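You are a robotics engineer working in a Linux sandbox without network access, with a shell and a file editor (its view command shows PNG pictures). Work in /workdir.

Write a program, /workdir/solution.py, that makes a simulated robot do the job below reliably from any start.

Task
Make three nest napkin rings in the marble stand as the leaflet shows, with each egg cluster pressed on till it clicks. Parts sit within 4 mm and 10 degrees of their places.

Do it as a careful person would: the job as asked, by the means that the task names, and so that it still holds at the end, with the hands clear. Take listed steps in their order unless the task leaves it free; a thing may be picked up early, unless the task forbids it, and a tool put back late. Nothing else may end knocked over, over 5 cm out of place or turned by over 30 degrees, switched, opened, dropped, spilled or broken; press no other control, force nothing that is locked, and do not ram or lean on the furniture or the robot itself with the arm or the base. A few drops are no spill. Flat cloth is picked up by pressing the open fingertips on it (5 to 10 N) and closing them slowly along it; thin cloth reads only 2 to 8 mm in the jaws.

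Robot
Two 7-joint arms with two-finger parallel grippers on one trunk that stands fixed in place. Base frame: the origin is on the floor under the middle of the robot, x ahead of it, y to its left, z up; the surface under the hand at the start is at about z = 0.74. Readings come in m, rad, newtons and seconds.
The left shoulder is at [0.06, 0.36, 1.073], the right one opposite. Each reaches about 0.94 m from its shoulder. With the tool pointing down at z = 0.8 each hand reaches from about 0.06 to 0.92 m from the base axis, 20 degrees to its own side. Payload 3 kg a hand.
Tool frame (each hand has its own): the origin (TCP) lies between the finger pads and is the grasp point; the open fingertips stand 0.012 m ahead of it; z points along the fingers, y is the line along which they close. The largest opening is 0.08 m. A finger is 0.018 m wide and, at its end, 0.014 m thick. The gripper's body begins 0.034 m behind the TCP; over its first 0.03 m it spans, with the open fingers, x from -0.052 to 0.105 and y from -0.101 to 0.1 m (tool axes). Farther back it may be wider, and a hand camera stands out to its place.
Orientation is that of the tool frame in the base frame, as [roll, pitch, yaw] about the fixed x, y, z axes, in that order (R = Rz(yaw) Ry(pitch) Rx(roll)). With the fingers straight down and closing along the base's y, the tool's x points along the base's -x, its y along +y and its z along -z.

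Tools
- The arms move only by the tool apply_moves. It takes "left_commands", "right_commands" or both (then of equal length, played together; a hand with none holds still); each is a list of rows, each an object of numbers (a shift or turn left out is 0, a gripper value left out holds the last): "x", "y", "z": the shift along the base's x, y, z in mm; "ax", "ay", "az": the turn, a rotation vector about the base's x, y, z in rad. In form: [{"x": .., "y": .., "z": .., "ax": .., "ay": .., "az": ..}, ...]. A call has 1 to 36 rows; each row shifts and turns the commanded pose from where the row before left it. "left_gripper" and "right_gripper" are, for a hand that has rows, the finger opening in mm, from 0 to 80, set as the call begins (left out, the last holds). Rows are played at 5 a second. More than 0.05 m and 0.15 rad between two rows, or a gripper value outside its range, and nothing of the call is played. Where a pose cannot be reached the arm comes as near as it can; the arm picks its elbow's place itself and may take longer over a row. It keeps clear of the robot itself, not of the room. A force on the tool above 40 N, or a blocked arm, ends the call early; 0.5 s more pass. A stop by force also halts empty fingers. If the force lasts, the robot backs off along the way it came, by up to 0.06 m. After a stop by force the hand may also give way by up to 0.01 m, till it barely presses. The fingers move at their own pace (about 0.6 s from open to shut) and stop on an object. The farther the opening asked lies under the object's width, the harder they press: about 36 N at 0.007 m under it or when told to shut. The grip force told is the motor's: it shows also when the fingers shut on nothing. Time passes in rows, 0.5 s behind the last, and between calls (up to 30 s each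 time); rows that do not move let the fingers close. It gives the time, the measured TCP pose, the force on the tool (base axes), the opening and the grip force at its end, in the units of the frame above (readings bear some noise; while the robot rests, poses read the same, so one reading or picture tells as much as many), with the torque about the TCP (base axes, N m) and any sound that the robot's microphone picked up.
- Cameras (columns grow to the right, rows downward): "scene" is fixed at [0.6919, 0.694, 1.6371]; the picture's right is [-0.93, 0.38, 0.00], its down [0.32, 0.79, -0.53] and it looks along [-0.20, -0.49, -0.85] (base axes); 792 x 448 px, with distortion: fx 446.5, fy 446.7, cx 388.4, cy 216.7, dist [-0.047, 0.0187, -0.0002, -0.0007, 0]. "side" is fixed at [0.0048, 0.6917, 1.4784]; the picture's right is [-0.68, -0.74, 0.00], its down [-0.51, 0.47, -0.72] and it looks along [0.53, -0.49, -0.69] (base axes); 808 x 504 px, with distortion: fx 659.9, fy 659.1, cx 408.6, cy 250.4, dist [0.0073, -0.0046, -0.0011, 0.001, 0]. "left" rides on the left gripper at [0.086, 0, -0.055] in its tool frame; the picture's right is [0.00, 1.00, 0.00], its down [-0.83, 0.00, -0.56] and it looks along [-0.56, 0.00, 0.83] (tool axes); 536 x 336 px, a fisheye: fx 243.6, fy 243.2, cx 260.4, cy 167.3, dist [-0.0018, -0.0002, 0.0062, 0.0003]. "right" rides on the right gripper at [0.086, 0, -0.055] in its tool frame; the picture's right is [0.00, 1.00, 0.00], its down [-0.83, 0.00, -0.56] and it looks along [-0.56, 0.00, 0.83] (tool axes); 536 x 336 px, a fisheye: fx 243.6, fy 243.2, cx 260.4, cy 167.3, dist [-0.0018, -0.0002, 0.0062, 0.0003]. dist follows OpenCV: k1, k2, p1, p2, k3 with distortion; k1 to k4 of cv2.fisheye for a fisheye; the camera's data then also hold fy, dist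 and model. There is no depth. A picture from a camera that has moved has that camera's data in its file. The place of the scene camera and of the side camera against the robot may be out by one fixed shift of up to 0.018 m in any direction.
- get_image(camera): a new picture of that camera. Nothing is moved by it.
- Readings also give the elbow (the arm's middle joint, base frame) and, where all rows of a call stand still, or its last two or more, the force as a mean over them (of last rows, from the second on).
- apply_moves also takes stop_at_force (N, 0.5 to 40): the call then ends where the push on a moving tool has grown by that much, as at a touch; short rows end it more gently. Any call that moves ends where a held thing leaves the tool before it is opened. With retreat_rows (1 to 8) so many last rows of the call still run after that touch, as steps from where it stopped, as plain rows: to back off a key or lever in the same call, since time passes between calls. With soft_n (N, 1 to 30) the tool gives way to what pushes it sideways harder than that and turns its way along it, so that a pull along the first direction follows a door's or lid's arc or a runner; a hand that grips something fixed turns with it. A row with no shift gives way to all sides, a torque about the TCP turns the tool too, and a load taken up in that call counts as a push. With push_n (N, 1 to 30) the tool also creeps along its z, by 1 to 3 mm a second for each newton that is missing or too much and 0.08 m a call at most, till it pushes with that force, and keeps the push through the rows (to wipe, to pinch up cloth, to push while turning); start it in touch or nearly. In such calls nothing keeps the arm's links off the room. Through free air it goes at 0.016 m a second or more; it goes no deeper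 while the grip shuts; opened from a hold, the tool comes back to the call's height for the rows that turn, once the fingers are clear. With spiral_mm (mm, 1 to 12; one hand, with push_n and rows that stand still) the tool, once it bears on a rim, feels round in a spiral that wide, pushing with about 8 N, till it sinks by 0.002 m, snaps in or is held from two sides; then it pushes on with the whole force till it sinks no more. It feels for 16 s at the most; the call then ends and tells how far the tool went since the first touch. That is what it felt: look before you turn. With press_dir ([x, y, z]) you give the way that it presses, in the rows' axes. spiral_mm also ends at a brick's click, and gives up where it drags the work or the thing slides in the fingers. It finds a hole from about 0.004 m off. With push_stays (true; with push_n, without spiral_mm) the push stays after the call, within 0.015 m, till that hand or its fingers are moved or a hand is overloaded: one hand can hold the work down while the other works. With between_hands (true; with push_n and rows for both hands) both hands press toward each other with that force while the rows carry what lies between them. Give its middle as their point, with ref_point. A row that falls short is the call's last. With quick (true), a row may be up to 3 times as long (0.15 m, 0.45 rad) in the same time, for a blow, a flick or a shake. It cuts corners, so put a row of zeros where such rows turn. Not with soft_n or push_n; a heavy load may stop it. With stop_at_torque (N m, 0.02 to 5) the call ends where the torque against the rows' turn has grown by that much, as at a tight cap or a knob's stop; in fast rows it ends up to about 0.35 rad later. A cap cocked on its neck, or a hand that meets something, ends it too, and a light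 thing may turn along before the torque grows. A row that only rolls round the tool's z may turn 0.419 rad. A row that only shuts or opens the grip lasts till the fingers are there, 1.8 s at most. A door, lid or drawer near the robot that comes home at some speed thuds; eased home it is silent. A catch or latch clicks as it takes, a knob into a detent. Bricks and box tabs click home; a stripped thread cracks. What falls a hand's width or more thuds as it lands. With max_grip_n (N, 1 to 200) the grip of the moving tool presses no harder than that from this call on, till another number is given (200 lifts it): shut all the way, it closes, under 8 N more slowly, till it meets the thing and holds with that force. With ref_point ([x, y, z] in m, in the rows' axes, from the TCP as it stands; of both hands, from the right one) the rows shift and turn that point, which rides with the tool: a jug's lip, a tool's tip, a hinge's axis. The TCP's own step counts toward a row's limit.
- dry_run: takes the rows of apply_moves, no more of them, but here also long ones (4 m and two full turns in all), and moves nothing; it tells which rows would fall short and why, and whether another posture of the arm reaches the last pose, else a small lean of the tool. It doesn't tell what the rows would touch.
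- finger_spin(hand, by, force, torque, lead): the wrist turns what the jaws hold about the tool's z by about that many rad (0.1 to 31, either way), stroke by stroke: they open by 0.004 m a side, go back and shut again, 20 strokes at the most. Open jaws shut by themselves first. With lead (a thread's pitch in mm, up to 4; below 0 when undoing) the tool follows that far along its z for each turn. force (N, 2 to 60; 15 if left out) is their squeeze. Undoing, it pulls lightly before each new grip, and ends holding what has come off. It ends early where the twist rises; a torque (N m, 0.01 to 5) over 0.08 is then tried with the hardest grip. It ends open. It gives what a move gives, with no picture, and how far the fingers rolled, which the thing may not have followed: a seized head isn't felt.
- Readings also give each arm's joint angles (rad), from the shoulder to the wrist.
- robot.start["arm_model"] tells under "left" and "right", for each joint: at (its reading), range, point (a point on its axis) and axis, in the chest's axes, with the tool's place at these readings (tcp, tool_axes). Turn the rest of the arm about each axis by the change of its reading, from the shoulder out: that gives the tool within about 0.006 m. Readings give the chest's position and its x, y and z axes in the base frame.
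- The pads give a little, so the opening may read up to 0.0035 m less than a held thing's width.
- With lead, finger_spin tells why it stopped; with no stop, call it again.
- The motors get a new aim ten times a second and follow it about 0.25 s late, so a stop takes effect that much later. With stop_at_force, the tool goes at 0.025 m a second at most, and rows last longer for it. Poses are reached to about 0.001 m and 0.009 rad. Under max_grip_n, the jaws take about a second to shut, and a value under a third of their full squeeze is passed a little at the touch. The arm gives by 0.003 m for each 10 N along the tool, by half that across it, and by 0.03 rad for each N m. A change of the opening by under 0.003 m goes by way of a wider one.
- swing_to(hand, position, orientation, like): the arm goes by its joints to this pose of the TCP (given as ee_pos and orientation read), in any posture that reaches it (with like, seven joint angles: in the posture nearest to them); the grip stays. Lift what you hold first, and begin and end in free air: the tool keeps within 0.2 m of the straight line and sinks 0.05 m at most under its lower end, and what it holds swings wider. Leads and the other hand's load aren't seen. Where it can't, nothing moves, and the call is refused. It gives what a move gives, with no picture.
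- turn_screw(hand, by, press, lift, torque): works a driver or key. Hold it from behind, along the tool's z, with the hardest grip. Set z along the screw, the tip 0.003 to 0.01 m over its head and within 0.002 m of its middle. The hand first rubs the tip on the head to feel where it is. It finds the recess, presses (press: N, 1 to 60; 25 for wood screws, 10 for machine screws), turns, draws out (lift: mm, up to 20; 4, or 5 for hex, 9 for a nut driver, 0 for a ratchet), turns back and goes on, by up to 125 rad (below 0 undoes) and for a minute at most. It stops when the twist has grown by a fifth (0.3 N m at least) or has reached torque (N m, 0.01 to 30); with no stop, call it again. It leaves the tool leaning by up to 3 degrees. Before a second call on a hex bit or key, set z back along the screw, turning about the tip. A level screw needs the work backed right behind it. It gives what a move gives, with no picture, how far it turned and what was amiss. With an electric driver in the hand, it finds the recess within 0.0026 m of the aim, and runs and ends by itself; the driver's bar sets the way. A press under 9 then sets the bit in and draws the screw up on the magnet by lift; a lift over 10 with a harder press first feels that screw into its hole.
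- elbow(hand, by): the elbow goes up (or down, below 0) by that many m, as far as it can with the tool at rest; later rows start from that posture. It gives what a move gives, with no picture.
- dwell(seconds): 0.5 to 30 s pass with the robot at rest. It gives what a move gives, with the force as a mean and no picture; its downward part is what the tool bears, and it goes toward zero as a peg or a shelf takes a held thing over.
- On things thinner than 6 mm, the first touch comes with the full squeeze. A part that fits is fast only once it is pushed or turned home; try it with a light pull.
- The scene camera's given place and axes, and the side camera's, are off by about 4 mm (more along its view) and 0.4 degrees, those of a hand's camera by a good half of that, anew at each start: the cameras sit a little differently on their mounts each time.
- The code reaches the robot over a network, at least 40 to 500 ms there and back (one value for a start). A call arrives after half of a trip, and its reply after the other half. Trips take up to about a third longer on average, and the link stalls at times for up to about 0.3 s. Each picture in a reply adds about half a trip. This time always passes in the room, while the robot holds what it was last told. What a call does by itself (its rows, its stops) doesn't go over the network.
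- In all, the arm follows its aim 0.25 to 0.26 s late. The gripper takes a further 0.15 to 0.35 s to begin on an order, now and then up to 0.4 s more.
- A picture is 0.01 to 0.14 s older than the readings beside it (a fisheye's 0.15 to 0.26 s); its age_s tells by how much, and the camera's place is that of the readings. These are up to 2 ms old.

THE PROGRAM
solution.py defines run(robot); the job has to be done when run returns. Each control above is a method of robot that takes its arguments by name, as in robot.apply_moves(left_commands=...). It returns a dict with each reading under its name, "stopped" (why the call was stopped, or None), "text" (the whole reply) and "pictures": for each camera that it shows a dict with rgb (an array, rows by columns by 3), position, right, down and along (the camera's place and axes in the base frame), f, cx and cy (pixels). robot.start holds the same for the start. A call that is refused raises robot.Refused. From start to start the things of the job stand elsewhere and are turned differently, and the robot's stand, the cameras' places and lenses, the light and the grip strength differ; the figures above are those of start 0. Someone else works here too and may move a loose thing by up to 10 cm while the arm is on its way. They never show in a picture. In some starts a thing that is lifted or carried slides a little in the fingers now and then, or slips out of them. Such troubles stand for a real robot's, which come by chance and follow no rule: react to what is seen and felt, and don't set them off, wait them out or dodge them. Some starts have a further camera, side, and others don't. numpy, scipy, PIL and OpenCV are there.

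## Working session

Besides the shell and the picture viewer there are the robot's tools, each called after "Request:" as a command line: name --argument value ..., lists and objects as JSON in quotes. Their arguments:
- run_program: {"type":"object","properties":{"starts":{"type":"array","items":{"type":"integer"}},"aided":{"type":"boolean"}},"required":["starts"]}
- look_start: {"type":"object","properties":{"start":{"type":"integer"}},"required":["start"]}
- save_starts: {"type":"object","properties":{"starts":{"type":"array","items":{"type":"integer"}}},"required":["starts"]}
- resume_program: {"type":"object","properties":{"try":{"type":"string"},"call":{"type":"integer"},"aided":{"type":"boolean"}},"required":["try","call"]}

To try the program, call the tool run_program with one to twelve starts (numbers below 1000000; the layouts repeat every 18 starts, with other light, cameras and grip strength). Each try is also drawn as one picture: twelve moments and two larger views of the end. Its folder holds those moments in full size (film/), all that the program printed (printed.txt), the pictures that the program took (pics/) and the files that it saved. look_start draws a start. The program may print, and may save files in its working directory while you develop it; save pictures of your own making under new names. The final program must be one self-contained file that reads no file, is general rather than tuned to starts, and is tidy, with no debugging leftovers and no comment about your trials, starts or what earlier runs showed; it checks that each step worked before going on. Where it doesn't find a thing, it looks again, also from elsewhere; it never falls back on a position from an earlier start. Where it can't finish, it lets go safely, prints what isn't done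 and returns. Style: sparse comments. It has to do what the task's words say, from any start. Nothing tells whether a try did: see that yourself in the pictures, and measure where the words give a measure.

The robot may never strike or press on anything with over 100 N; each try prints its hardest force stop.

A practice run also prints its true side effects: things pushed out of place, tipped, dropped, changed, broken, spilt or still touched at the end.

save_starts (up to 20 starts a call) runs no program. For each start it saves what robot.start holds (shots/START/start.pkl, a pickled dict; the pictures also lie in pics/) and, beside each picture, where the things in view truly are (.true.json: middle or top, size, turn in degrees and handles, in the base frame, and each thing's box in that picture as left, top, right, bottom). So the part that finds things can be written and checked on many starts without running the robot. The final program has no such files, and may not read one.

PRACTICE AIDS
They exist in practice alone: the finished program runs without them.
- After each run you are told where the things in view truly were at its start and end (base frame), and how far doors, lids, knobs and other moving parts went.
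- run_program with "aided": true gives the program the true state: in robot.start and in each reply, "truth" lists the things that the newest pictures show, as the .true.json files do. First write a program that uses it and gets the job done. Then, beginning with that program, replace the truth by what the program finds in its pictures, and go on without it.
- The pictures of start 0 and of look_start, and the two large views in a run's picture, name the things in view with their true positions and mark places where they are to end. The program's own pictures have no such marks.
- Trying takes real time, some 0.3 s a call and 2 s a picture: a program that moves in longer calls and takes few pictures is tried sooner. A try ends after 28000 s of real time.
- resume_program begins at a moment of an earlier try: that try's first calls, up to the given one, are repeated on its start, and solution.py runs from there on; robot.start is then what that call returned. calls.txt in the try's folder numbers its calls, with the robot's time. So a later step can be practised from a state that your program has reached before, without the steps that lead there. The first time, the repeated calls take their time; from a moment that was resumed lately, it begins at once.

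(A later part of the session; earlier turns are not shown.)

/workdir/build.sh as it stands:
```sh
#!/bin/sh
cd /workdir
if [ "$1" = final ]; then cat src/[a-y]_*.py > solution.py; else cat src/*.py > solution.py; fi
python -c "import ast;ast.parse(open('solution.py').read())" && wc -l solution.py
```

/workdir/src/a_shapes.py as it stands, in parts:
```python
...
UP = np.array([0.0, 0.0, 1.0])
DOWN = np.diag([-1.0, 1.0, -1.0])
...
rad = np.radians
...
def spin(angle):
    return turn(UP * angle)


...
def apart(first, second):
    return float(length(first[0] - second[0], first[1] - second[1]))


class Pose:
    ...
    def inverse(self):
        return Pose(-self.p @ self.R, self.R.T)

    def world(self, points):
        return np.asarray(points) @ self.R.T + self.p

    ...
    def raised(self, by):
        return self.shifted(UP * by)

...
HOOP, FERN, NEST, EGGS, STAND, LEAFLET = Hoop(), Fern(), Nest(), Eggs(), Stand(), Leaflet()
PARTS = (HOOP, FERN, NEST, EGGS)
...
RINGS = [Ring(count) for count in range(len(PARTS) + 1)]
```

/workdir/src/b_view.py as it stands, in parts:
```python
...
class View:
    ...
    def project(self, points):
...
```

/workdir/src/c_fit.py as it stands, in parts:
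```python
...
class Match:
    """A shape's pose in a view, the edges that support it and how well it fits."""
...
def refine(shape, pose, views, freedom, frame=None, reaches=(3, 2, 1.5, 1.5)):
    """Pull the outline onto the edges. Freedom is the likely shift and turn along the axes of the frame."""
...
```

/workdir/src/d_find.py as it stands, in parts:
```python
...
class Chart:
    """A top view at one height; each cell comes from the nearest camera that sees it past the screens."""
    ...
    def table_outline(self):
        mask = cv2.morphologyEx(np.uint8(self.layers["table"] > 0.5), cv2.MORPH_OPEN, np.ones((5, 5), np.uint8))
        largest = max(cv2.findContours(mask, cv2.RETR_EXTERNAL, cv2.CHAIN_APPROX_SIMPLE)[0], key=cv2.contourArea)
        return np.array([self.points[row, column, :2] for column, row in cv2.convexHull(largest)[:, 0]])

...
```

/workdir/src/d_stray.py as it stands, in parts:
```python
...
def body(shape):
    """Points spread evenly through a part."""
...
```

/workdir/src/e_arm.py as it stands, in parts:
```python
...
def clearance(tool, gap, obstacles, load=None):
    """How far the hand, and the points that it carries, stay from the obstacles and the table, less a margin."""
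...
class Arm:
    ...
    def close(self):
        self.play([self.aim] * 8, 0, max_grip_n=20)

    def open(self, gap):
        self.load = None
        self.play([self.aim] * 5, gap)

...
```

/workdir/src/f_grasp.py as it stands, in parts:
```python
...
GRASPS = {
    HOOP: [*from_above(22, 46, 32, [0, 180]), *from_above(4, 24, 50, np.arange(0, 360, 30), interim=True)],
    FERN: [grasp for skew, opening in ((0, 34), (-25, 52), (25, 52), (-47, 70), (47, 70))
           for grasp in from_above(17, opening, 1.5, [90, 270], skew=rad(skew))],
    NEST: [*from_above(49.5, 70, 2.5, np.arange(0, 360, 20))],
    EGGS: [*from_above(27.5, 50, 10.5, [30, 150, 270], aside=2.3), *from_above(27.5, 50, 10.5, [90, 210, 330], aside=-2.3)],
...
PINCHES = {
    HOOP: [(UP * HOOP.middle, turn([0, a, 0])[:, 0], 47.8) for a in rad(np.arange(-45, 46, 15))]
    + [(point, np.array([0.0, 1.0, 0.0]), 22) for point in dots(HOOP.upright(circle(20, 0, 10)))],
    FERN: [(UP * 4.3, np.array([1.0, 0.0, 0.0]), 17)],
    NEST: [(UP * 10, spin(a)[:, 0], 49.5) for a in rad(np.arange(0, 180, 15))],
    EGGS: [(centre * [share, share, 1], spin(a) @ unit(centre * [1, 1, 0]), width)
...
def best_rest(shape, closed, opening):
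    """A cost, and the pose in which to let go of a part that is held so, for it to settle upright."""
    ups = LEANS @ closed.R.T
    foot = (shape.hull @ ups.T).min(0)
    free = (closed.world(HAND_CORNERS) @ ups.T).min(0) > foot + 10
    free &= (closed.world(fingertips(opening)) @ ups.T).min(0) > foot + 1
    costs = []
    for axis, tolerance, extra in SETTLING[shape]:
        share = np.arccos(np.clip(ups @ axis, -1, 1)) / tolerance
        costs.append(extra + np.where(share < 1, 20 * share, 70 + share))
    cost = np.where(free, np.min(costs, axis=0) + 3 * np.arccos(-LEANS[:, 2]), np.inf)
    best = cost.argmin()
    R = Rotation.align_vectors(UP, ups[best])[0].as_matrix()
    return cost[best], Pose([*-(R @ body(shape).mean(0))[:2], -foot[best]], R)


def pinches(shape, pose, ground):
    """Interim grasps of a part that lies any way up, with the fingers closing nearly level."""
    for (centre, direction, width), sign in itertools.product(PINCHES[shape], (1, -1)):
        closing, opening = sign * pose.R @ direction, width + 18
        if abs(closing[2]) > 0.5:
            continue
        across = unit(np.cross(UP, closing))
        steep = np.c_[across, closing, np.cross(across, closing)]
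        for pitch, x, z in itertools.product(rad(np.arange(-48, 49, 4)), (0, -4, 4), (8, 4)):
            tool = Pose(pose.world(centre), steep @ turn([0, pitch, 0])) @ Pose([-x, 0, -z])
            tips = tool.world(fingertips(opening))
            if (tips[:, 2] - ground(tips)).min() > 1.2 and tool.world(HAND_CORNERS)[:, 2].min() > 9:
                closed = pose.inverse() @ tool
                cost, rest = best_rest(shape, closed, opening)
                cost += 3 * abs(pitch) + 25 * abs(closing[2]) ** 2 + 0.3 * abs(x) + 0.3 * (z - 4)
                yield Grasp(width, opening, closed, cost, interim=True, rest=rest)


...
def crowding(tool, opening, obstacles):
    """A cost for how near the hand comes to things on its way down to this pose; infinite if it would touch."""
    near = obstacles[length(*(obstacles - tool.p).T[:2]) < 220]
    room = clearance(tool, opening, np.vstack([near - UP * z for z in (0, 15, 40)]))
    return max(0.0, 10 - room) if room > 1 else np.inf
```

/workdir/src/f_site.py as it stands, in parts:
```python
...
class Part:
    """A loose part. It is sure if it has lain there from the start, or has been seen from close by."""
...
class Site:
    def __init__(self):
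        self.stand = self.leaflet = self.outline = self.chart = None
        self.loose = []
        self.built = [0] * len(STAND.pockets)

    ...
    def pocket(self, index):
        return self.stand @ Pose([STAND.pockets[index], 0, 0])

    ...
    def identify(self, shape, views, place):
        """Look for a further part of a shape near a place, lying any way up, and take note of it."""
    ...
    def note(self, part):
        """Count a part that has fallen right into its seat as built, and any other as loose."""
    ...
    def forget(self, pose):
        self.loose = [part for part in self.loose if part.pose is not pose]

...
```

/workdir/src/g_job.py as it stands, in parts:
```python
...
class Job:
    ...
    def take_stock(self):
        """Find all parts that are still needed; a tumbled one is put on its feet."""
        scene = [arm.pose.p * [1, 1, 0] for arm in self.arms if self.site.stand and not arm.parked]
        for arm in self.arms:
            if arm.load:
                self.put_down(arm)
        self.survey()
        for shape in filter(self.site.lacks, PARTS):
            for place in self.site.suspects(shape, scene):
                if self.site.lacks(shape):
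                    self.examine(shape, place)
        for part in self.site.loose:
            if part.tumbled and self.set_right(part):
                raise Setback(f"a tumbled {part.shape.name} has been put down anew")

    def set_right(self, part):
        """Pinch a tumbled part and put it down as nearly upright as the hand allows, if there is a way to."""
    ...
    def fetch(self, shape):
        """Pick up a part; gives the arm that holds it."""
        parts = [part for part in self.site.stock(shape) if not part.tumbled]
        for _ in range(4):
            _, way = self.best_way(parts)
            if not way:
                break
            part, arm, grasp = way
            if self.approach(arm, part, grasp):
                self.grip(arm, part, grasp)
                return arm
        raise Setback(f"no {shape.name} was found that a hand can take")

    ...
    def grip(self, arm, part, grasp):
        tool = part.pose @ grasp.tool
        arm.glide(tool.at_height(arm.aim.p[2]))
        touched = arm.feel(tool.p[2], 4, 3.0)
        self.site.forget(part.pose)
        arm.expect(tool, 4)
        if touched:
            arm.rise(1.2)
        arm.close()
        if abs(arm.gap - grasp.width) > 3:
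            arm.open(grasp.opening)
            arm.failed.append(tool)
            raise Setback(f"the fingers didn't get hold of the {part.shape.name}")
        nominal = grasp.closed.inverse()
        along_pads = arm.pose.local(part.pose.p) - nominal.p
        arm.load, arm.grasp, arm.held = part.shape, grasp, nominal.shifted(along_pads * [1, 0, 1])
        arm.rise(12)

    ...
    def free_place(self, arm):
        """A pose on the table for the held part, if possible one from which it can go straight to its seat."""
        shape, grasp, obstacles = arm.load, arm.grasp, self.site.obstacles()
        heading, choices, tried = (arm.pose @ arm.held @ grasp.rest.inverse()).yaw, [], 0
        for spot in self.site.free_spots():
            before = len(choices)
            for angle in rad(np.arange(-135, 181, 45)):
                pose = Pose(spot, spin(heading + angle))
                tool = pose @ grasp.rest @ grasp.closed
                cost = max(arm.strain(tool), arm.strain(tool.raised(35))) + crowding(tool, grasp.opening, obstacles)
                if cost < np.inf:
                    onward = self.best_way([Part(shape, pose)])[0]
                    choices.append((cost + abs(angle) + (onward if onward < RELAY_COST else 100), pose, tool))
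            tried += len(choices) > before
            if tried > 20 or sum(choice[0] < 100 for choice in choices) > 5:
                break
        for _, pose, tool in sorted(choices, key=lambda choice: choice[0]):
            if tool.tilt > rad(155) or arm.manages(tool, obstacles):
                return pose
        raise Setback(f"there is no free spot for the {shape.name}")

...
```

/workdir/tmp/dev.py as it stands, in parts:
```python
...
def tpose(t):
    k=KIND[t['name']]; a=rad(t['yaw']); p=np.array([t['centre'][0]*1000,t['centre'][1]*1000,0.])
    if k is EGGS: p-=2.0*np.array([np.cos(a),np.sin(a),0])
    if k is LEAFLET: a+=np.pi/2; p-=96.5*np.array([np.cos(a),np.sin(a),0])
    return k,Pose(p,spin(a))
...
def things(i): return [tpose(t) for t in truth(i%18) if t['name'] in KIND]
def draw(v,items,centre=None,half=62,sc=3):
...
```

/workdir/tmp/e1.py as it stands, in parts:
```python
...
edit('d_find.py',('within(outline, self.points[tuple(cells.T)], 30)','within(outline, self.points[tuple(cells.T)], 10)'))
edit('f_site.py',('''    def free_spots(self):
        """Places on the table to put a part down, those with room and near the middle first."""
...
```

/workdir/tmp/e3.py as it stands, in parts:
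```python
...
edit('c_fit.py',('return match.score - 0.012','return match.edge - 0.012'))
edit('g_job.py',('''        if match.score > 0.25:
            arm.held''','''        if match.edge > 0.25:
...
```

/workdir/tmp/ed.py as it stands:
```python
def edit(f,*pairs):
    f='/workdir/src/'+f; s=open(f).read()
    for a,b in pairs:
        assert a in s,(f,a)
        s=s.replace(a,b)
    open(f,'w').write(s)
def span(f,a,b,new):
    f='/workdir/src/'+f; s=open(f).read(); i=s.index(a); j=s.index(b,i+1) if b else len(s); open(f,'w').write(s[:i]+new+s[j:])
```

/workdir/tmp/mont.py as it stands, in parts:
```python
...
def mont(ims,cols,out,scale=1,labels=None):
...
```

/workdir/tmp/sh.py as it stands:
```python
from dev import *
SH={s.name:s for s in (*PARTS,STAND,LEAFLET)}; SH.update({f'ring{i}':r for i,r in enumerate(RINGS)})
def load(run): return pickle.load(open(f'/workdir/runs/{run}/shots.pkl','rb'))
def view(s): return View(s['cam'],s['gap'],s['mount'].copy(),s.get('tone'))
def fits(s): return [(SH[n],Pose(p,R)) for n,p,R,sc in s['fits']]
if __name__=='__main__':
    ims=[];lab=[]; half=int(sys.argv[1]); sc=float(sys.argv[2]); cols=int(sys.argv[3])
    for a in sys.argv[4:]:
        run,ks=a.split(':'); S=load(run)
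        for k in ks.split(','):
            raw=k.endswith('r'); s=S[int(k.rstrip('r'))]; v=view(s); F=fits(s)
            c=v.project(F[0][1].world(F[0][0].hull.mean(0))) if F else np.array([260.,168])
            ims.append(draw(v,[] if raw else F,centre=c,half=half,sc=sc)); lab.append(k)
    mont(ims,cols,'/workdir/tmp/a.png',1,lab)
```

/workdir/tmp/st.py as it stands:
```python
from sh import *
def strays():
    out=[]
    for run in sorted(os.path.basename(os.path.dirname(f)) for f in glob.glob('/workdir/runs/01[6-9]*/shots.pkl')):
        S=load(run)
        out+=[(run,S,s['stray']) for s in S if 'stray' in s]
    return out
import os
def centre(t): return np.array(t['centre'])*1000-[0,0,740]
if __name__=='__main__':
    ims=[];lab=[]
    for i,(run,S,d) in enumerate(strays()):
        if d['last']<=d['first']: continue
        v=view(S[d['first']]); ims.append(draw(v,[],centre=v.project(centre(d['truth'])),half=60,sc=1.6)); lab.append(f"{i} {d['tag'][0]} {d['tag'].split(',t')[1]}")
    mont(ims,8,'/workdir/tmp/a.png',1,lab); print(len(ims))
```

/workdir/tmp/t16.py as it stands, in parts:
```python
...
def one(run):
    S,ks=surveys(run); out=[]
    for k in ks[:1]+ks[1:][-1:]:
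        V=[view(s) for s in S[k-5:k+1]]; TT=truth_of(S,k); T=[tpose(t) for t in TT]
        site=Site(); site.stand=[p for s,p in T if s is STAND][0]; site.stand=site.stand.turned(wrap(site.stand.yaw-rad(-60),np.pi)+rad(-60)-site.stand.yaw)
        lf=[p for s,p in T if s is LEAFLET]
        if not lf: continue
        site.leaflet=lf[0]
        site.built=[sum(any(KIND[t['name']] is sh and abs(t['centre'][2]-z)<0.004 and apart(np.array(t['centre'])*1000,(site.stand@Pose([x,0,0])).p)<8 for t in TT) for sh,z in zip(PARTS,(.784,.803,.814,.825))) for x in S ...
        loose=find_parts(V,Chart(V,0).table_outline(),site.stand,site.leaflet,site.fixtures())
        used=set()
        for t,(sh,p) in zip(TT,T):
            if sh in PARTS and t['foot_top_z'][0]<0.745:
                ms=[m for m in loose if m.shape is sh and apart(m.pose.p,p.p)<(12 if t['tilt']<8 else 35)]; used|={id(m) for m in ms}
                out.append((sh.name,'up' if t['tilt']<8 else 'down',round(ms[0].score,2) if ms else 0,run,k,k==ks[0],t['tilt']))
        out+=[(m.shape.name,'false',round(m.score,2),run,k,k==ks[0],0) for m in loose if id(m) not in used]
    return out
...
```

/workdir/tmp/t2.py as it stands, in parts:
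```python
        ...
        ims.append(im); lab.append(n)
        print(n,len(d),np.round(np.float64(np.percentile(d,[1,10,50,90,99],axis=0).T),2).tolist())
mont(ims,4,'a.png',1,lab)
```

```bash
cd /workdir/tmp; python - <<'E'
from ed import *
edit('g_job.py',
("heading, choices, tried = (arm.pose @ arm.held @ grasp.rest.inverse()).yaw, [], 0","heading, choices, tried = arm.pose.yaw - (grasp.rest @ grasp.closed).yaw, [], 0"),
("if part.tumbled and self.set_right(part):","if part.sure and part.tumbled and self.set_right(part):"),
("""        for _ in range(4):
            _, way""","""        for _ in range(5):
            _, way"""))
edit('f_site.py',("""        self.loose = []
        for match in find_parts""","""        self.loose = [Part(part.shape, part.pose, sure=False) for part in known if part.tumbled]
        for match in find_parts"""))
E
cat > t17.py <<'E'
from st import *
import time
from multiprocessing import Pool
D=[x for x in strays() if x[2]['last']-x[2]['first']>1]
C0={HOOP:[0,0,33],FERN:[0,0,4.3],NEST:[0,0,6.9],EGGS:[0,0,12.7]}
def mksite(i):
    run,S,d=D[i]; c=centre(d['truth']); site=Site(); site.stand=Pose(*d['stand']); site.built=list(d['built'])
    for t in S[d['first']]['truth']:
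        if t['name'] in KIND and KIND[t['name']] in PARTS and np.linalg.norm(centre(t)-c)>8 and t['foot_top_z'][0]<0.745: site.loose.append(Part(*tpose(t)))
    return site,c
def one(i):
    run,S,d=D[i]; shape=SH[d['shape']]; V=[view(s) for s in S[d['first']:d['last']]][:5]; site,c=mksite(i)
    rng=np.random.default_rng(i); t0=time.time(); place=(c+rng.normal(size=3)*12)*[1,1,0]; res=[]
    f=sol.find_tumbled
    def g(*a): res.append(f(*a)); return res[-1]
    sol.find_tumbled=g
    n=len(site.loose); site.identify(shape,V,place); p=site.loose[0] if site.built==list(d['built']) and site.loose and not any(site.loose[0].pose.p is x for x in []) else None
    msg=f"{i} {d['tag']} | {res[0][0][0]:.2f} err {np.linalg.norm(res[0][0][1].world(C0[shape])-c):.0f} t{np.degrees(res[0][0][1].tilt):.0f} {'SEATED' if site.built!=list(d['built']) else ''} {time.time()-t0:.0f}s"
    pose=res[0][0][1]
    # false positives: another shape at the same place, with the stray known
    other=PARTS[(PARTS.index(shape)+1+i%3)%4]; site2,_=mksite(i); site2.loose.append(Part(shape,pose)); n=len(site2.loose); site2.identify(other,V,place)
    if len(site2.loose)>n: q=site2.loose[0]; msg+=f" FALSE? {other.name} {[round(s,2) for s,p in res[1] if p.p is q.pose.p or apart(p.p,q.pose.p)<0.01]} near {[(t['name'],round(apart(centre(t),q.pose.p))) for t in S[d['first']]['truth'] if apart(centre(t),q.pose.p)<35]}"
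    else: msg+=f" no {other.name[:4]} {max(s for s,p in res[1]):.2f}"
    sol.find_tumbled=f
    print(msg,flush=True); return pose.p,pose.R
if __name__=='__main__':
    R=Pool(2).map(one,range(len(D)),1); pickle.dump(R,open('strayposes.pkl','wb'))
E
timeout 578 python t17.py 2>&1 | sed 's/np.float64//g'
```

```text
1 e:d8,h99,t93,y-150,z-10 | 0.63 err 3 t91  8s no fern 0.00
0 e:d40,h96,t93,y-78,z-10 | 0.66 err 2 t91  8s no hoop 0.19
2 e:d33,h90,t93,y-164,z-10 | 0.65 err 2 t90  6s no nest 0.03
3 f:d27,h102,t180,y-3,z0 | 0.67 err 1 t1  9s no nest 0.05
4 n:d38,h90,t180,y-105,z0 | 0.45 err 5 t163  5s no hoop 0.25
5 e:d25,h37,t1,y-30,z25 | 0.61 err 2 t2  5s no nest 0.39
7 e:d3,h102,t0,y-125,z0 | 0.71 err 2 t2  7s no fern 0.09
6 e:d5,h78,t0,y12,z39 | 0.66 err 43 t2  6s no hoop 0.28
9 n:d3,h101,t0,y73,z0 | 0.50 err 1 t1  6s no egg  0.21
8 f:d27,h89,t180,y42,z0 | 0.65 err 1 t1  9s no hoop 0.61
10 e:d48,h36,t94,y-64,z-2 | 0.67 err 2 t98  8s no fern 0.14
11 e:d21,h36,t11,y-22,z21 | 0.50 err 2 t16  8s FALSE? nest [(0.53)] near [('fern sprig', 26), ('twig nest', 2), ('fern sprig', 13)]
12 f:d29,h101,t0,y-1,z23 | 0.54 err 1 t1  10s no nest 0.05
14 e:d42,h96,t93,y-0,z-10 | 0.64 err 1 t92  7s no nest 0.09
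13 n:d42,h82,t44,y-46,z-10 | 0.51 err 2 t44  7s no hoop 0.31
15 e:d25,h102,t93,y148,z-10 | 0.68 err 2 t91  7s no hoop 0.12
16 n:d58,h71,t0,y-70,z0 | 0.56 err 2 t1  5s no hoop 0.26
17 e:d57,h79,t0,y53,z0 | 0.70 err 2 t3  5s no nest 0.06
18 f:d27,h94,t180,y24,z23 | 0.54 err 1 t0  7s no nest 0.04
20 e:d24,h96,t94,y-71,z-2 | 0.70 err 2 t93  4s no nest 0.16
19 n:d9,h95,t0,y-98,z0 | 0.60 err 1 t3  5s no hoop 0.19
22 f:d53,h68,t0,y4,z0 | 0.71 err 1 t0  6s no egg  0.32
21 e:d65,h73,t93,y-52,z-10 | 0.63 err 3 t92  5s no hoop 0.23
23 n:d63,h78,t0,y65,z0 | 0.55 err 0 t1  4s no fern 0.13
24 e:d63,h83,t0,y-1,z0 | 0.68 err 3 t1  5s no hoop 0.26
25 e:d17,h102,t0,y-135,z0 | 0.71 err 3 t1  5s no fern 0.00
26 n:d13,h92,t52,y-14,z11 | 0.59 err 1 t53  4s no fern 0.40
27 f:d27,h101,t0,y1,z23 | 0.66 err 1 t0  7s no nest 0.04
29 e:d67,h72,t0,y11,z0 | 0.65 err 3 t1  6s no nest 0.08
28 n:d43,h90,t0,y-32,z23 | 0.53 err 1 t1  5s no hoop 0.29
30 n:d59,h70,t0,y-68,z0 | 0.55 err 2 t3  4s no egg  0.29
31 e:d4,h101,t93,y-65,z-10 | 0.59 err 3 t91  6s no fern 0.12
33 n:d27,h90,t0,y-283,z0 | 0.61 err 1 t2  5s no egg  0.11
32 f:d40,h90,t161,y58,z-5 | 0.58 err 1 t28  8s no hoop 0.23
34 e:d8,h99,t33,y10,z69 | 0.75 err 3 t32  6s no fern 0.16
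35 n:d5,h98,t180,y-70,z0 | 0.45 err 4 t169  7s no fern 0.00
36 e:d29,h88,t93,y-83,z-10 | 0.65 err 3 t101  5s no hoop 0.30
37 h:d48,h36,t90,y38,z11 | 0.65 err 1 t93  17s no nest 0.07
38 h:d73,h78,t90,y18,z34 | 0.72 err 0 t89  18s no egg  0.15
39 h:d63,h27,t75,y55,z19 | 0.72 err 0 t74  18s no fern 0.09
40 h:d36,h36,t57,y48,z28 | 0.71 err 1 t56  19s no nest 0.02
41 h:d130,h12,t90,y68,z11 | 0.65 err 1 t92  16s no egg  0.17
42 h:d46,h35,t90,y-92,z11 | 0.56 err 0 t88  20s no fern 0.28
43 h:d52,h36,t74,y-52,z20 | 0.49 err 1 t73  19s no nest 0.04
44 h:d40,h36,t57,y-41,z28 | 0.78 err 1 t57  19s no egg  0.17
45 h:d40,h37,t75,y-51,z19 | 0.72 err 1 t75  20s no fern 0.11
46 h:d64,h30,t75,y54,z19 | 0.60 err 1 t75  22s no nest 0.04
47 h:d85,h17,t74,y-51,z20 | 0.56 err 1 t74  19s no egg  0.15
48 h:d40,h35,t35,y39,z34 | 0.58 err 2 t35  19s no fern 0.14
49 h:d126,h13,t90,y162,z11 | 0.64 err 1 t90  18s no nest 0.06
50 h:d194,h24,t90,y186,z11 | 0.64 err 0 t90  19s no egg  0.13
```

```bash
cd /workdir/tmp; cat > t18.py <<'E'
from t17 import *
P=pickle.load(open('strayposes.pkl','rb')); ims=[]
for i in (4,35):
    run,S,d=D[i]; V=[view(s) for s in S[d['first']:d['last']]][:5]; c=centre(d['truth']); print(d['truth'])
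    flip=Pose([c[0],c[1],13.5],DOWN); f2=refine(NEST,flip,V,np.array([2,2,2,.001,.001,.001]),Pose(flip.p),(3,2,1.5,1.5)); print(f2.p-flip.p,[round(Match(NEST,f2,v).score,2) for v in V])
    for v in V[:2]:
        for it in ([],[(NEST,Pose(*P[i]))],[(NEST,flip)]): ims.append(draw(v,it,centre=v.project(c),half=45,sc=2.6))
mont(ims,6,'/workdir/tmp/a.png',1,['']*len(ims))
E
python t18.py
```

```text
{'name': 'twig nest', 'centre': [0.592, 0.024, 0.747], 'size': [0.051, 0.051, 0.014], 'yaw': -92.0, 'tilt': 180, 'foot_top_z': [0.74, 0.754]}
[-0.49 -0.45  2.07] [0.46, 0.36, 0.39, 0.4, 0.47]
{'name': 'twig nest', 'centre': [0.497, 0.256, 0.747], 'size': [0.051, 0.051, 0.014], 'yaw': 145.0, 'tilt': 180, 'foot_top_z': [0.74, 0.754]}
[-0.86  0.61  2.41] [0.43, 0.35, 0.38, 0.52, 0.53]
```

View /workdir/tmp/a.png

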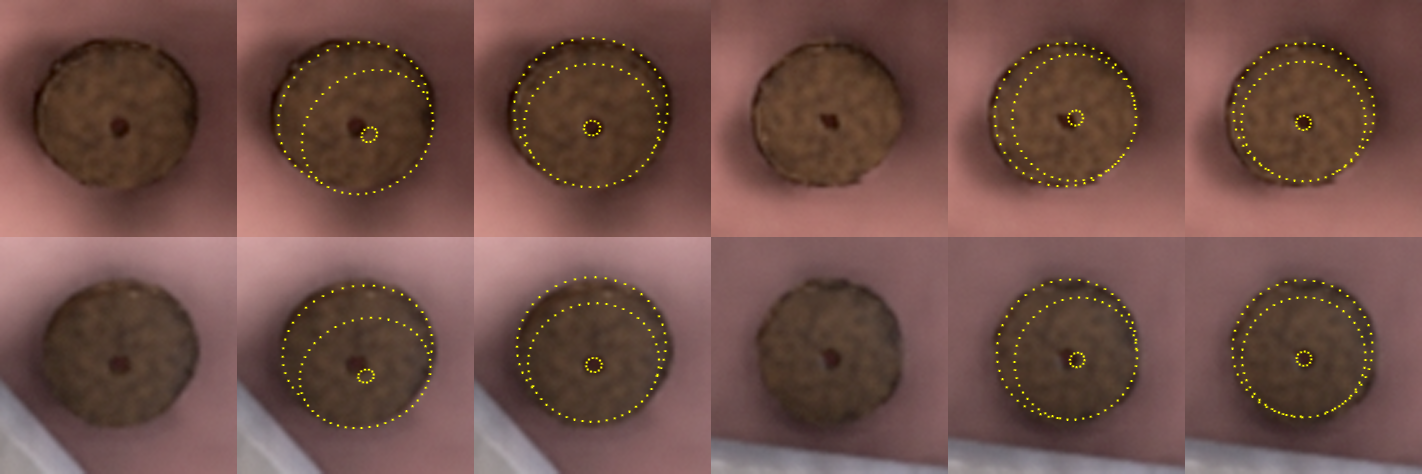

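```bash
cd /workdir/tmp; ls ../shots | head -30 | tr '\n' ' '; cat > t19.py <<'E'
from t17 import *
from surv import surveys
P=pickle.load(open('strayposes.pkl','rb'))
class Fake:
    start=pickle.load(open(glob.glob('/workdir/shots/*/start.pkl')[0],'rb'))
    def dry_run(s,**k): return {}
class Got(Exception): pass
def one(i):
    run,S,d=D[i]; shape=SH[d['shape']]; site,c=mksite(i); n=int(run.split('start')[1])
    site.leaflet=[p for s,p in things(n) if s is LEAFLET][0]; site.outline=Chart([view(s) for s in S[:6]],0).table_outline()
    job=Job(Fake()); job.site=site; site.note(Part(shape,Pose(*P[i]))); part=site.loose[0]
    if not part.tumbled: return
    for a in job.arms: a.calibrated=True; a.glide=lambda *a,**k:0
    job.travel=lambda *a,**k:0; t0=time.time()
    def grip(arm,part,g):
        tool=part.pose@g.tool; t1=time.time(); site.forget(part.pose); arm.load,arm.grasp,arm.held=shape,g,g.closed.inverse(); arm.reading=tool.raised(740)
        try: pose=job.free_place(arm); pl=f"{pose.p[:2]}"
        except Setback as e: pl=str(e)
        print(i,d['tag'],arm.side,'w',g.width,'cost %.0f pick tilt %.0f roll %.0f rest tilt %.0f (y up %.0f) place tilt %.0f'%(g.cost,180-np.degrees(tool.tilt),np.degrees(np.arcsin(tool.R[2,1])),np.degrees(g.rest.tilt),np.degrees(np.arccos(abs(g.rest.R[2,1]))),180-np.degrees((g.rest@g.closed).tilt)),pl,'%.0fs %.0fs'%(t1-t0,time.time()-t1),flush=True); raise Got
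    job.grip=grip
    try: job.set_right(part); print(i,d['tag'],'NO WAY',part.pose.p,len(list(pinches(shape,part.pose,site.ground))),'%.0fs'%(time.time()-t0),flush=True)
    except Got: pass
if __name__=='__main__': Pool(2).map(one,[int(a) for a in sys.argv[1:]] or range(len(D)),1)
E
timeout 578 python t19.py
```

```text
0 1 10 11 12 13 14 15 16 17 2 3 4 5 6 7 8 9 18 f:d27,h94,t180,y24,z23 NO WAY [574.55 154.2   23.07] 6 0s
21 e:d65,h73,t93,y-52,z-10 NO WAY [608.58  71.91  12.01] 34 0s
20 e:d24,h96,t94,y-71,z-2 NO WAY [762.09  83.59  13.05] 56 0s
27 f:d27,h101,t0,y1,z23 NO WAY [619.22 257.51  22.48] 0 0s
26 n:d13,h92,t52,y-14,z11 right w 49.5 cost 4 pick tilt 12 roll 2 rest tilt 0 (y up 90) place tilt 41 [450.  25.] 2s 0s
31 e:d4,h101,t93,y-65,z-10 NO WAY [573.49  63.86  11.93] 34 0s
32 f:d40,h90,t161,y58,z-5 left w 17 cost 9 pick tilt 16 roll -16 rest tilt 9 (y up 81) place tilt 11 [525. -50.] 0s 0s
28 n:d43,h90,t0,y-32,z23 left w 49.5 cost 1 pick tilt 1 roll -1 rest tilt 0 (y up 90) place tilt 0 [475. -50.] 6s 0s
35 n:d5,h98,t180,y-70,z0 NO WAY [495.42 258.76  17.53] 0 1s
34 e:d8,h99,t33,y10,z69 left w 31 cost 4 pick tilt 7 roll 6 rest tilt 0 (y up 90) place tilt 36 [475.  50.] 3s 0s
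36 e:d29,h88,t93,y-83,z-10 NO WAY [516.9   62.63  14.02] 34 0s
37 h:d48,h36,t90,y38,z11 left w 47.8 cost 22 pick tilt 48 roll 4 rest tilt 13 (y up 77) place tilt 32 [375. 125.] 2s 0s
38 h:d73,h78,t90,y18,z34 left w 47.8 cost 13 pick tilt 36 roll -0 rest tilt 6 (y up 85) place tilt 49 [400. -25.] 2s 0s
39 h:d63,h27,t75,y55,z19 left w 47.8 cost 11 pick tilt 20 roll -0 rest tilt 6 (y up 84) place tilt 48 [400. -25.] 2s 0s
40 h:d36,h36,t57,y48,z28 left w 47.8 cost 5 pick tilt 8 roll 3 rest tilt 0 (y up 90) place tilt 48 [400. 175.] 1s 0s
42 h:d46,h35,t90,y-92,z11 left w 47.8 cost 22 pick tilt 44 roll -1 rest tilt 13 (y up 77) place tilt 32 [475.  50.] 1s 0s
41 h:d130,h12,t90,y68,z11 left w 47.8 cost 37 pick tilt 7 roll -7 rest tilt 90 (y up 0) place tilt 0 [475.  50.] 1s 0s
46 h:d64,h30,t75,y54,z19 left w 47.8 cost 12 pick tilt 20 roll 0 rest tilt 7 (y up 83) place tilt 48 [525.  75.] 1s 0s
43 h:d52,h36,t74,y-52,z20 right w 47.8 cost 6 pick tilt 24 roll 1 rest tilt 1 (y up 89) place tilt 48 [475.  50.] 2s 0s
47 h:d85,h17,t74,y-51,z20 left w 47.8 cost 8 pick tilt 24 roll -0 rest tilt 2 (y up 88) place tilt 48 [525.  75.] 1s 0s
48 h:d40,h35,t35,y39,z34 left w 47.8 cost 4 pick tilt 8 roll 0 rest tilt 0 (y up 90) place tilt 44 [525.  75.] 2s 0s
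49 h:d126,h13,t90,y162,z11 left w 47.8 cost 24 pick tilt 44 roll -1 rest tilt 15 (y up 75) place tilt 32 [ 475. -100.] 1s 0s
50 h:d194,h24,t90,y186,z11 left w 47.8 cost 23 pick tilt 28 roll 0 rest tilt 14 (y up 76) place tilt 48 [ 475. -100.] 1s 0smultiprocessing.pool.RemoteTraceback: 
"""
Traceback (most recent call last):
  File "/workdir/tmp/t19.py", line 10, in one
    site.leaflet=[p for s,p in things(n) if s is LEAFLET][0]; site.outline=Chart([view(s) for s in S[:6]],0).table_outline()
                 ~~~~~~~~~~~~~~~~~~~~~~~~~~~~~~~~~~~~~~~~^^^
IndexError: list index out of range
"""

The above exception was the direct cause of the following exception:

Traceback (most recent call last):
  File "/workdir/tmp/t19.py", line 23, in <module>
    if __name__=='__main__': Pool(2).map(one,[int(a) for a in sys.argv[1:]] or range(len(D)),1)
                             ~~~~~~~~~~~^^^^^^^^^^^^^^^^^^^^^^^^^^^^^^^^^^^^^^^^^^^^^^^^^^^^^^^
IndexError: list index out of range
```

```bash
cd /workdir/tmp; python - <<'E'
from ed import *
edit('f_grasp.py',("(0, -4, 4), (8, 4))","(0, -5, 5), (9, 4))"),("UP * 4.3, np","UP * 5, np"),("(UP * 10, spin","(UP * 7, spin"),
('''    """Interim grasps of a part that lies any way up, with the fingers closing nearly level."""
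''','''    """Grasps of a part that lies any way up, with the fingers closing nearly level."""
    if pose.tilt < 0.1:
        yield from GRASPS[shape]
'''))
E
sed -i 's/site.leaflet=\[p for s,p in things(n) if s is LEAFLET\]\[0\]/site.leaflet=[p for s,p in things(n)+[(LEAFLET,Pose([900,300,0]))] if s is LEAFLET][0]/' t19.py
cat > t20.py <<'E'
from t19 import *
i=21; run,S,d=D[i]; site,c=mksite(i); pose=Pose(*P[i]); print(pose.R, pose.world(EGGS.centres), pose.world(EGGS.hull)[:,2].min())
for g in list(pinches(EGGS,pose,site.ground))[::5]:
    tool=pose@g.tool; print(g.width,round(g.cost,1),round(180-np.degrees(tool.tilt)),tool.R[2].round(2),clearance(tool,g.opening,pose.world(EGGS.hull)),crowding(tool,g.opening,pose.world(EGGS.hull)))
E
python t20.py
```

```text
[[ 0.    1.   -0.07]
 [ 0.03  0.07  1.  ]
 [ 1.   -0.01 -0.03]] [[607.65  85.58  20.91]
 [615.67  85.69   6.84]
 [599.52  84.53   6.94]] -0.010765488811903978
31 18.9 24 [-0.41 -0.01 -0.91] 8.0659539340335 1.9340460659665002
31 25.1 12 [-0.21 -0.01 -0.98] 8.065953934033551 1.9340460659664487
31 75.7 4 [-0.07 -0.01 -1.  ] 8.065953934033484 1.9340460659665162
31 74.5 4 [ 0.07 -0.01 -1.  ] 8.065953934033521 1.9340460659664789
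31 76.3 8 [ 0.14 -0.01 -0.99] 8.0659539340335 1.9340460659665002
31 77.2 20 [ 0.34 -0.01 -0.94] 8.065953934033534 1.9340460659664664
31 78.9 40 [ 0.64 -0.01 -0.77] 8.065953934033436 1.9340460659665641
31 76.9 16 [-0.28  0.01 -0.96] 8.065953934033407 1.9340460659665926
31 76.3 8 [-0.14  0.01 -0.99] 8.065953934033416 1.9340460659665837
31 75.6 0 [ 0.    0.01 -1.  ] 8.0659539340334 1.9340460659665997
31 74.3 8 [ 0.14  0.01 -0.99] 8.065953934033512 1.9340460659664878
31 74.5 16 [ 0.28  0.01 -0.96] 8.065953934033399 1.9340460659666014
31 24.1 32 [ 0.53  0.01 -0.85] 8.065953934033526 1.9340460659664735
```

```bash
cd /workdir/tmp; timeout 578 python t19.py | sort -n | cut -c1-170
```

```text
0 e:d40,h96,t93,y-78,z-10 right w 31 cost 18 pick tilt 24 roll -0 rest tilt 20 (y up 90) place tilt 47 [525. 125.] 0s 0s
1 e:d8,h99,t93,y-150,z-10 right w 31 cost 21 pick tilt 36 roll 0 rest tilt 26 (y up 90) place tilt 29 [475. 100.] 0s 0s
2 e:d33,h90,t93,y-164,z-10 left w 31 cost 20 pick tilt 16 roll -0 rest tilt 26 (y up 90) place tilt 48 [475. 100.] 0s 1s
4 n:d38,h90,t180,y-105,z0 left w 49.5 cost 72 pick tilt 1 roll -1 rest tilt 163 (y up 73) place tilt 0 [550. 100.] 1s 0s
5 e:d25,h37,t1,y-30,z25 left w 27.5 cost 0 pick tilt 2 roll 0 rest tilt 0 (y up 90) place tilt 0 [525.  25.] 2s 0s
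6 e:d5,h78,t0,y12,z39 left w 27.5 cost 0 pick tilt 2 roll -0 rest tilt 0 (y up 90) place tilt 0 [525.  25.] 1s 0s
10 e:d48,h36,t94,y-64,z-2 NO WAY [582.72 202.98  14.59] 0 0s
11 e:d21,h36,t11,y-22,z21 left w 27.5 cost 2 pick tilt 5 roll -5 rest tilt 0 (y up 90) place tilt 15 [475. 125.] 3s 0s
12 f:d29,h101,t0,y-1,z23 left w 17 cost 19 pick tilt 12 roll 1 rest tilt 0 (y up 90) place tilt 12 [400.  25.] 0s 0s
13 n:d42,h82,t44,y-46,z-10 NO WAY [550.83   4.9   13.85] 361 3s
14 e:d42,h96,t93,y-0,z-10 right w 31 cost 19 pick tilt 24 roll -0 rest tilt 22 (y up 90) place tilt 47 [400.  50.] 0s 0s
15 e:d25,h102,t93,y148,z-10 right w 31 cost 20 pick tilt 16 roll -0 rest tilt 27 (y up 90) place tilt 48 [400.  50.] 0s 0s
18 f:d27,h94,t180,y24,z23 NO WAY [574.55 154.2   23.07] 104 0s
20 e:d24,h96,t94,y-71,z-2 NO WAY [762.09  83.59  13.05] 72 0s
21 e:d65,h73,t93,y-52,z-10 left w 31 cost 79 pick tilt 36 roll -0 rest tilt 128 (y up 90) place tilt 0 [475. -25.] 0s 1s
26 n:d13,h92,t52,y-14,z11 right w 49.5 cost 5 pick tilt 16 roll 2 rest tilt 5 (y up 85) place tilt 32 [450.  25.] 2s 0s
27 f:d27,h101,t0,y1,z23 NO WAY [619.22 257.51  22.48] 88 0s
28 n:d43,h90,t0,y-32,z23 right w 49.5 cost 2 pick tilt 1 roll 1 rest tilt 0 (y up 90) place tilt 0 [475. -50.] 4s 1s
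31 e:d4,h101,t93,y-65,z-10 NO WAY [573.49  63.86  11.93] 60 0s
32 f:d40,h90,t161,y58,z-5 left w 17 cost 5 pick tilt 22 roll -16 rest tilt 2 (y up 88) place tilt 6 [525. -50.] 0s 0s
34 e:d8,h99,t33,y10,z69 left w 31 cost 4 pick tilt 7 roll 6 rest tilt 0 (y up 90) place tilt 36 [475.  50.] 3s 0s
35 n:d5,h98,t180,y-70,z0 NO WAY [495.42 258.76  17.53] 6 1s
36 e:d29,h88,t93,y-83,z-10 left w 31 cost 79 pick tilt 44 roll -1 rest tilt 145 (y up 90) place tilt 0 [475.  50.] 0s 0s
37 h:d48,h36,t90,y38,z11 left w 47.8 cost 23 pick tilt 48 roll 4 rest tilt 13 (y up 77) place tilt 32 [375. 125.] 2s 0s
38 h:d73,h78,t90,y18,z34 left w 47.8 cost 13 pick tilt 36 roll -0 rest tilt 6 (y up 85) place tilt 49 [400. -25.] 2s 0s
39 h:d63,h27,t75,y55,z19 left w 47.8 cost 9 pick tilt 24 roll -0 rest tilt 2 (y up 88) place tilt 48 [400. -25.] 2s 0s
40 h:d36,h36,t57,y48,z28 left w 47.8 cost 5 pick tilt 8 roll 3 rest tilt 0 (y up 90) place tilt 48 [400. 175.] 1s 0s
41 h:d130,h12,t90,y68,z11 left w 47.8 cost 37 pick tilt 7 roll -7 rest tilt 90 (y up 0) place tilt 0 [475.  50.] 1s 0s
42 h:d46,h35,t90,y-92,z11 left w 47.8 cost 19 pick tilt 44 roll -1 rest tilt 11 (y up 79) place tilt 33 [475.  50.] 2s 0s
43 h:d52,h36,t74,y-52,z20 right w 47.8 cost 6 pick tilt 24 roll 1 rest tilt 1 (y up 89) place tilt 48 [475.  50.] 2s 0s
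44 h:d40,h36,t57,y-41,z28 left w 47.8 cost 5 pick tilt 12 roll 2 rest tilt 0 (y up 90) place tilt 45 [475. 150.] 2s 0s
45 h:d40,h37,t75,y-51,z19 left w 47.8 cost 9 pick tilt 24 roll -0 rest tilt 3 (y up 87) place tilt 48 [525. 150.] 1s 1s
46 h:d64,h30,t75,y54,z19 left w 47.8 cost 8 pick tilt 24 roll 0 rest tilt 3 (y up 87) place tilt 48 [525.  75.] 2s 0s
47 h:d85,h17,t74,y-51,z20 left w 47.8 cost 8 pick tilt 24 roll -0 rest tilt 2 (y up 88) place tilt 48 [525.  75.] 1s 0s
48 h:d40,h35,t35,y39,z34 left w 47.8 cost 4 pick tilt 8 roll 0 rest tilt 0 (y up 90) place tilt 44 [525.  75.] 2s 0s
49 h:d126,h13,t90,y162,z11 left w 47.8 cost 24 pick tilt 44 roll -1 rest tilt 15 (y up 75) place tilt 32 [ 475. -100.] 2s 0s
50 h:d194,h24,t90,y186,z11 left w 47.8 cost 24 pick tilt 28 roll 0 rest tilt 14 (y up 76) place tilt 48 [ 475. -100.] 1s 0s
```

```bash
cd /workdir/tmp; cat > t20.py <<'E'
from t19 import *
ims=[]
for i in (10,13,18,20,27,31,21,36):
    run,S,d=D[i]; shape=SH[d['shape']]; site,c=mksite(i); pose=Pose(*P[i]); v=view(S[d['first']+1]); ims.append(draw(v,[(shape,pose)],centre=v.project(c),half=90,sc=1.9))
    groups={'own':np.vstack([pose.world(shape.hull),pose.world(body(shape))]),'stand':site.stand.world(STAND.hull),**{f'ring{k}':site.pocket(k).world(RINGS[n].hull) for k,n in enumerate(site.built)},**{f'{p.shape.name}{k}':p.hull for k,p in enumerate(site.loose)}}
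    G=list(pinches(shape,pose,site.ground)); M=np.array([[crowding(pose@g.tool,g.opening,o)==np.inf for o in groups.values()] for g in G]).reshape(len(G),len(groups))
    print(i,len(G),'free',(~M.any(1)).sum(),{n:int(M[:,k].sum()) for k,n in enumerate(groups) if M[:,k].any()}, 'low',pose.world(shape.hull)[:,2].min().round(1))
mont(ims,4,'/workdir/tmp/a.png',1,['10','13','18','20','27','31','21','36'])
E
python t20.py
```

```text
10 0 free 0 {} low 1.2
13 361 free 0 {'stand': 149, 'ring1': 352, 'ring2': 353, 'nest0': 3, 'nest1': 14, 'egg cluster3': 10} low -0.0
18 104 free 0 {'stand': 16, 'ring0': 21, 'ring1': 104, 'ring2': 2} low 23.0
20 72 free 11 {'stand': 7, 'ring1': 4, 'ring2': 61} low 0.8
27 88 free 0 {'stand': 24, 'ring0': 80} low 22.4
31 60 free 0 {'stand': 27, 'ring1': 35, 'ring2': 60} low -0.0
21 64 free 1 {'stand': 29, 'ring0': 31, 'ring1': 61, 'ring2': 53, 'nest1': 1, 'egg cluster3': 2} low -0.0
36 60 free 4 {'stand': 16, 'ring1': 22, 'ring2': 56} low 0.1
```

View /workdir/tmp/a.png

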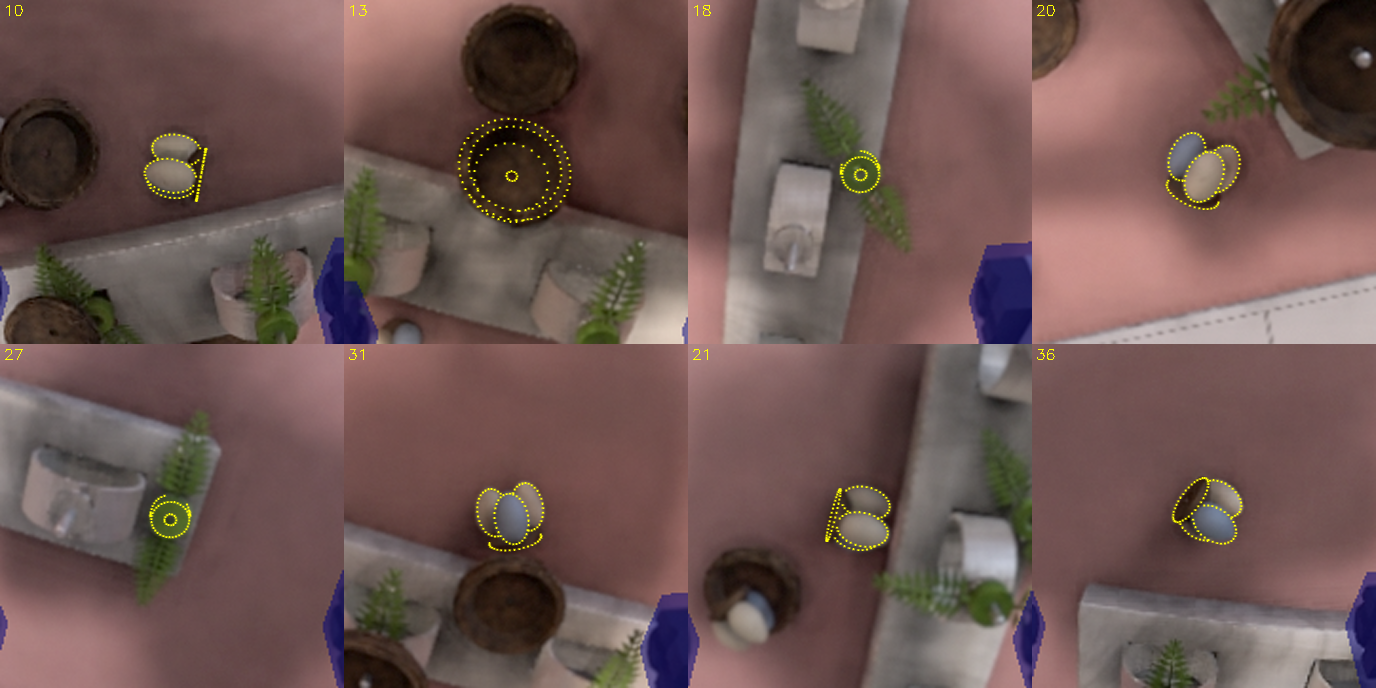

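```bash
cd /workdir/tmp; python - <<'E'
from ed import *
edit('f_grasp.py',
("FERN: [(UP * 5, np.array([1.0, 0.0, 0.0]), 17)],","FERN: [(np.array([0.0, y, FERN.leaf]), np.array([1.0, 0.0, 0.0]), 17) for y in (0, -28, 28)],"),
("np.where(share < 1, 20 * share, 70 + share)","20 * share + 50 * (share > 1)"),
('''def pinches(shape, pose, ground):''','''def rough_pinches(shape, pose):
    """Pinches right across a part from any side; the fingers may turn it as they close."""
    centre = body(shape).mean(0)
    for angle in rad(np.arange(0, 180, 15)):
        direction = spin(angle)[:, 0] @ pose.R
        extent = (shape.hull - centre) @ direction
        if np.ptp(extent) < 62:
            yield centre + direction * (extent.max() + extent.min()) / 2, direction, np.ptp(extent)


def pinches(shape, pose, ground):'''),
('''    for (centre, direction, width), sign in itertools.product(PINCHES[shape], (1, -1)):
''','''    options = [(*pinch, 0) for pinch in PINCHES[shape]] + [(*pinch, 70) for pinch in rough_pinches(shape, pose)]
    for (centre, direction, width, risk), sign in itertools.product(options, (1, -1)):
'''),
("cost += 3 * abs(pitch) + 25 * abs(closing[2]) ** 2","cost += risk + 3 * abs(pitch) + 25 * closing[2] ** 2"))
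edit('g_job.py',("        if abs(arm.gap - grasp.width) > 3:","        if not (0.55 * grasp.width if grasp.interim else grasp.width - 3) < arm.gap < grasp.width + 3:"))
E
timeout 578 python t19.py 4 10 13 18 20 21 27 31 35 36 41 | sort -n | cut -c1-170; cd ..; ./build.sh
```

```text
4 n:d38,h90,t180,y-105,z0 right w 49.5 cost 81 pick tilt 1 roll 1 rest tilt 115 (y up 28) place tilt 49 [475. 100.] 3s 0s
10 e:d48,h36,t94,y-64,z-2 right w 31.809448913961177 cost 93 pick tilt 24 roll -0 rest tilt 29 (y up 77) place tilt 49 [475. 125.] 3s 0s
13 n:d42,h82,t44,y-46,z-10 NO WAY [550.83   4.9   13.85] 570 3s
18 f:d27,h94,t180,y24,z23 NO WAY [574.55 154.2   23.07] 380 2s
20 e:d24,h96,t94,y-71,z-2 left w 31.95834869773344 cost 157 pick tilt 12 roll -0 rest tilt 57 (y up 83) place tilt 49 [525.   0.] 5s 0s
21 e:d65,h73,t93,y-52,z-10 left w 31 cost 104 pick tilt 36 roll -0 rest tilt 81 (y up 90) place tilt 47 [525.   0.] 1s 0s
27 f:d27,h101,t0,y1,z23 left w 17 cost 3 pick tilt 0 roll -0 rest tilt 0 (y up 90) place tilt 0 [475. -50.] 1s 0s
31 e:d4,h101,t93,y-65,z-10 left w 29.763810609190728 cost 87 pick tilt 44 roll -0 rest tilt 20 (y up 84) place tilt 30 [475. 100.] 2s 0s
35 n:d5,h98,t180,y-70,z0 left w 49.72646642569144 cost 151 pick tilt 24 roll -0 rest tilt 104 (y up 58) place tilt 50 [475.  50.] 2s 0s
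36 e:d29,h88,t93,y-83,z-10 left w 31 cost 106 pick tilt 32 roll -1 rest tilt 86 (y up 90) place tilt 47 [475.  50.] 2s 0s
41 h:d130,h12,t90,y68,z11 left w 47.8 cost 37 pick tilt 7 roll -7 rest tilt 90 (y up 0) place tilt 0 [475.  50.] 2s 0s
1772 solution.py
```

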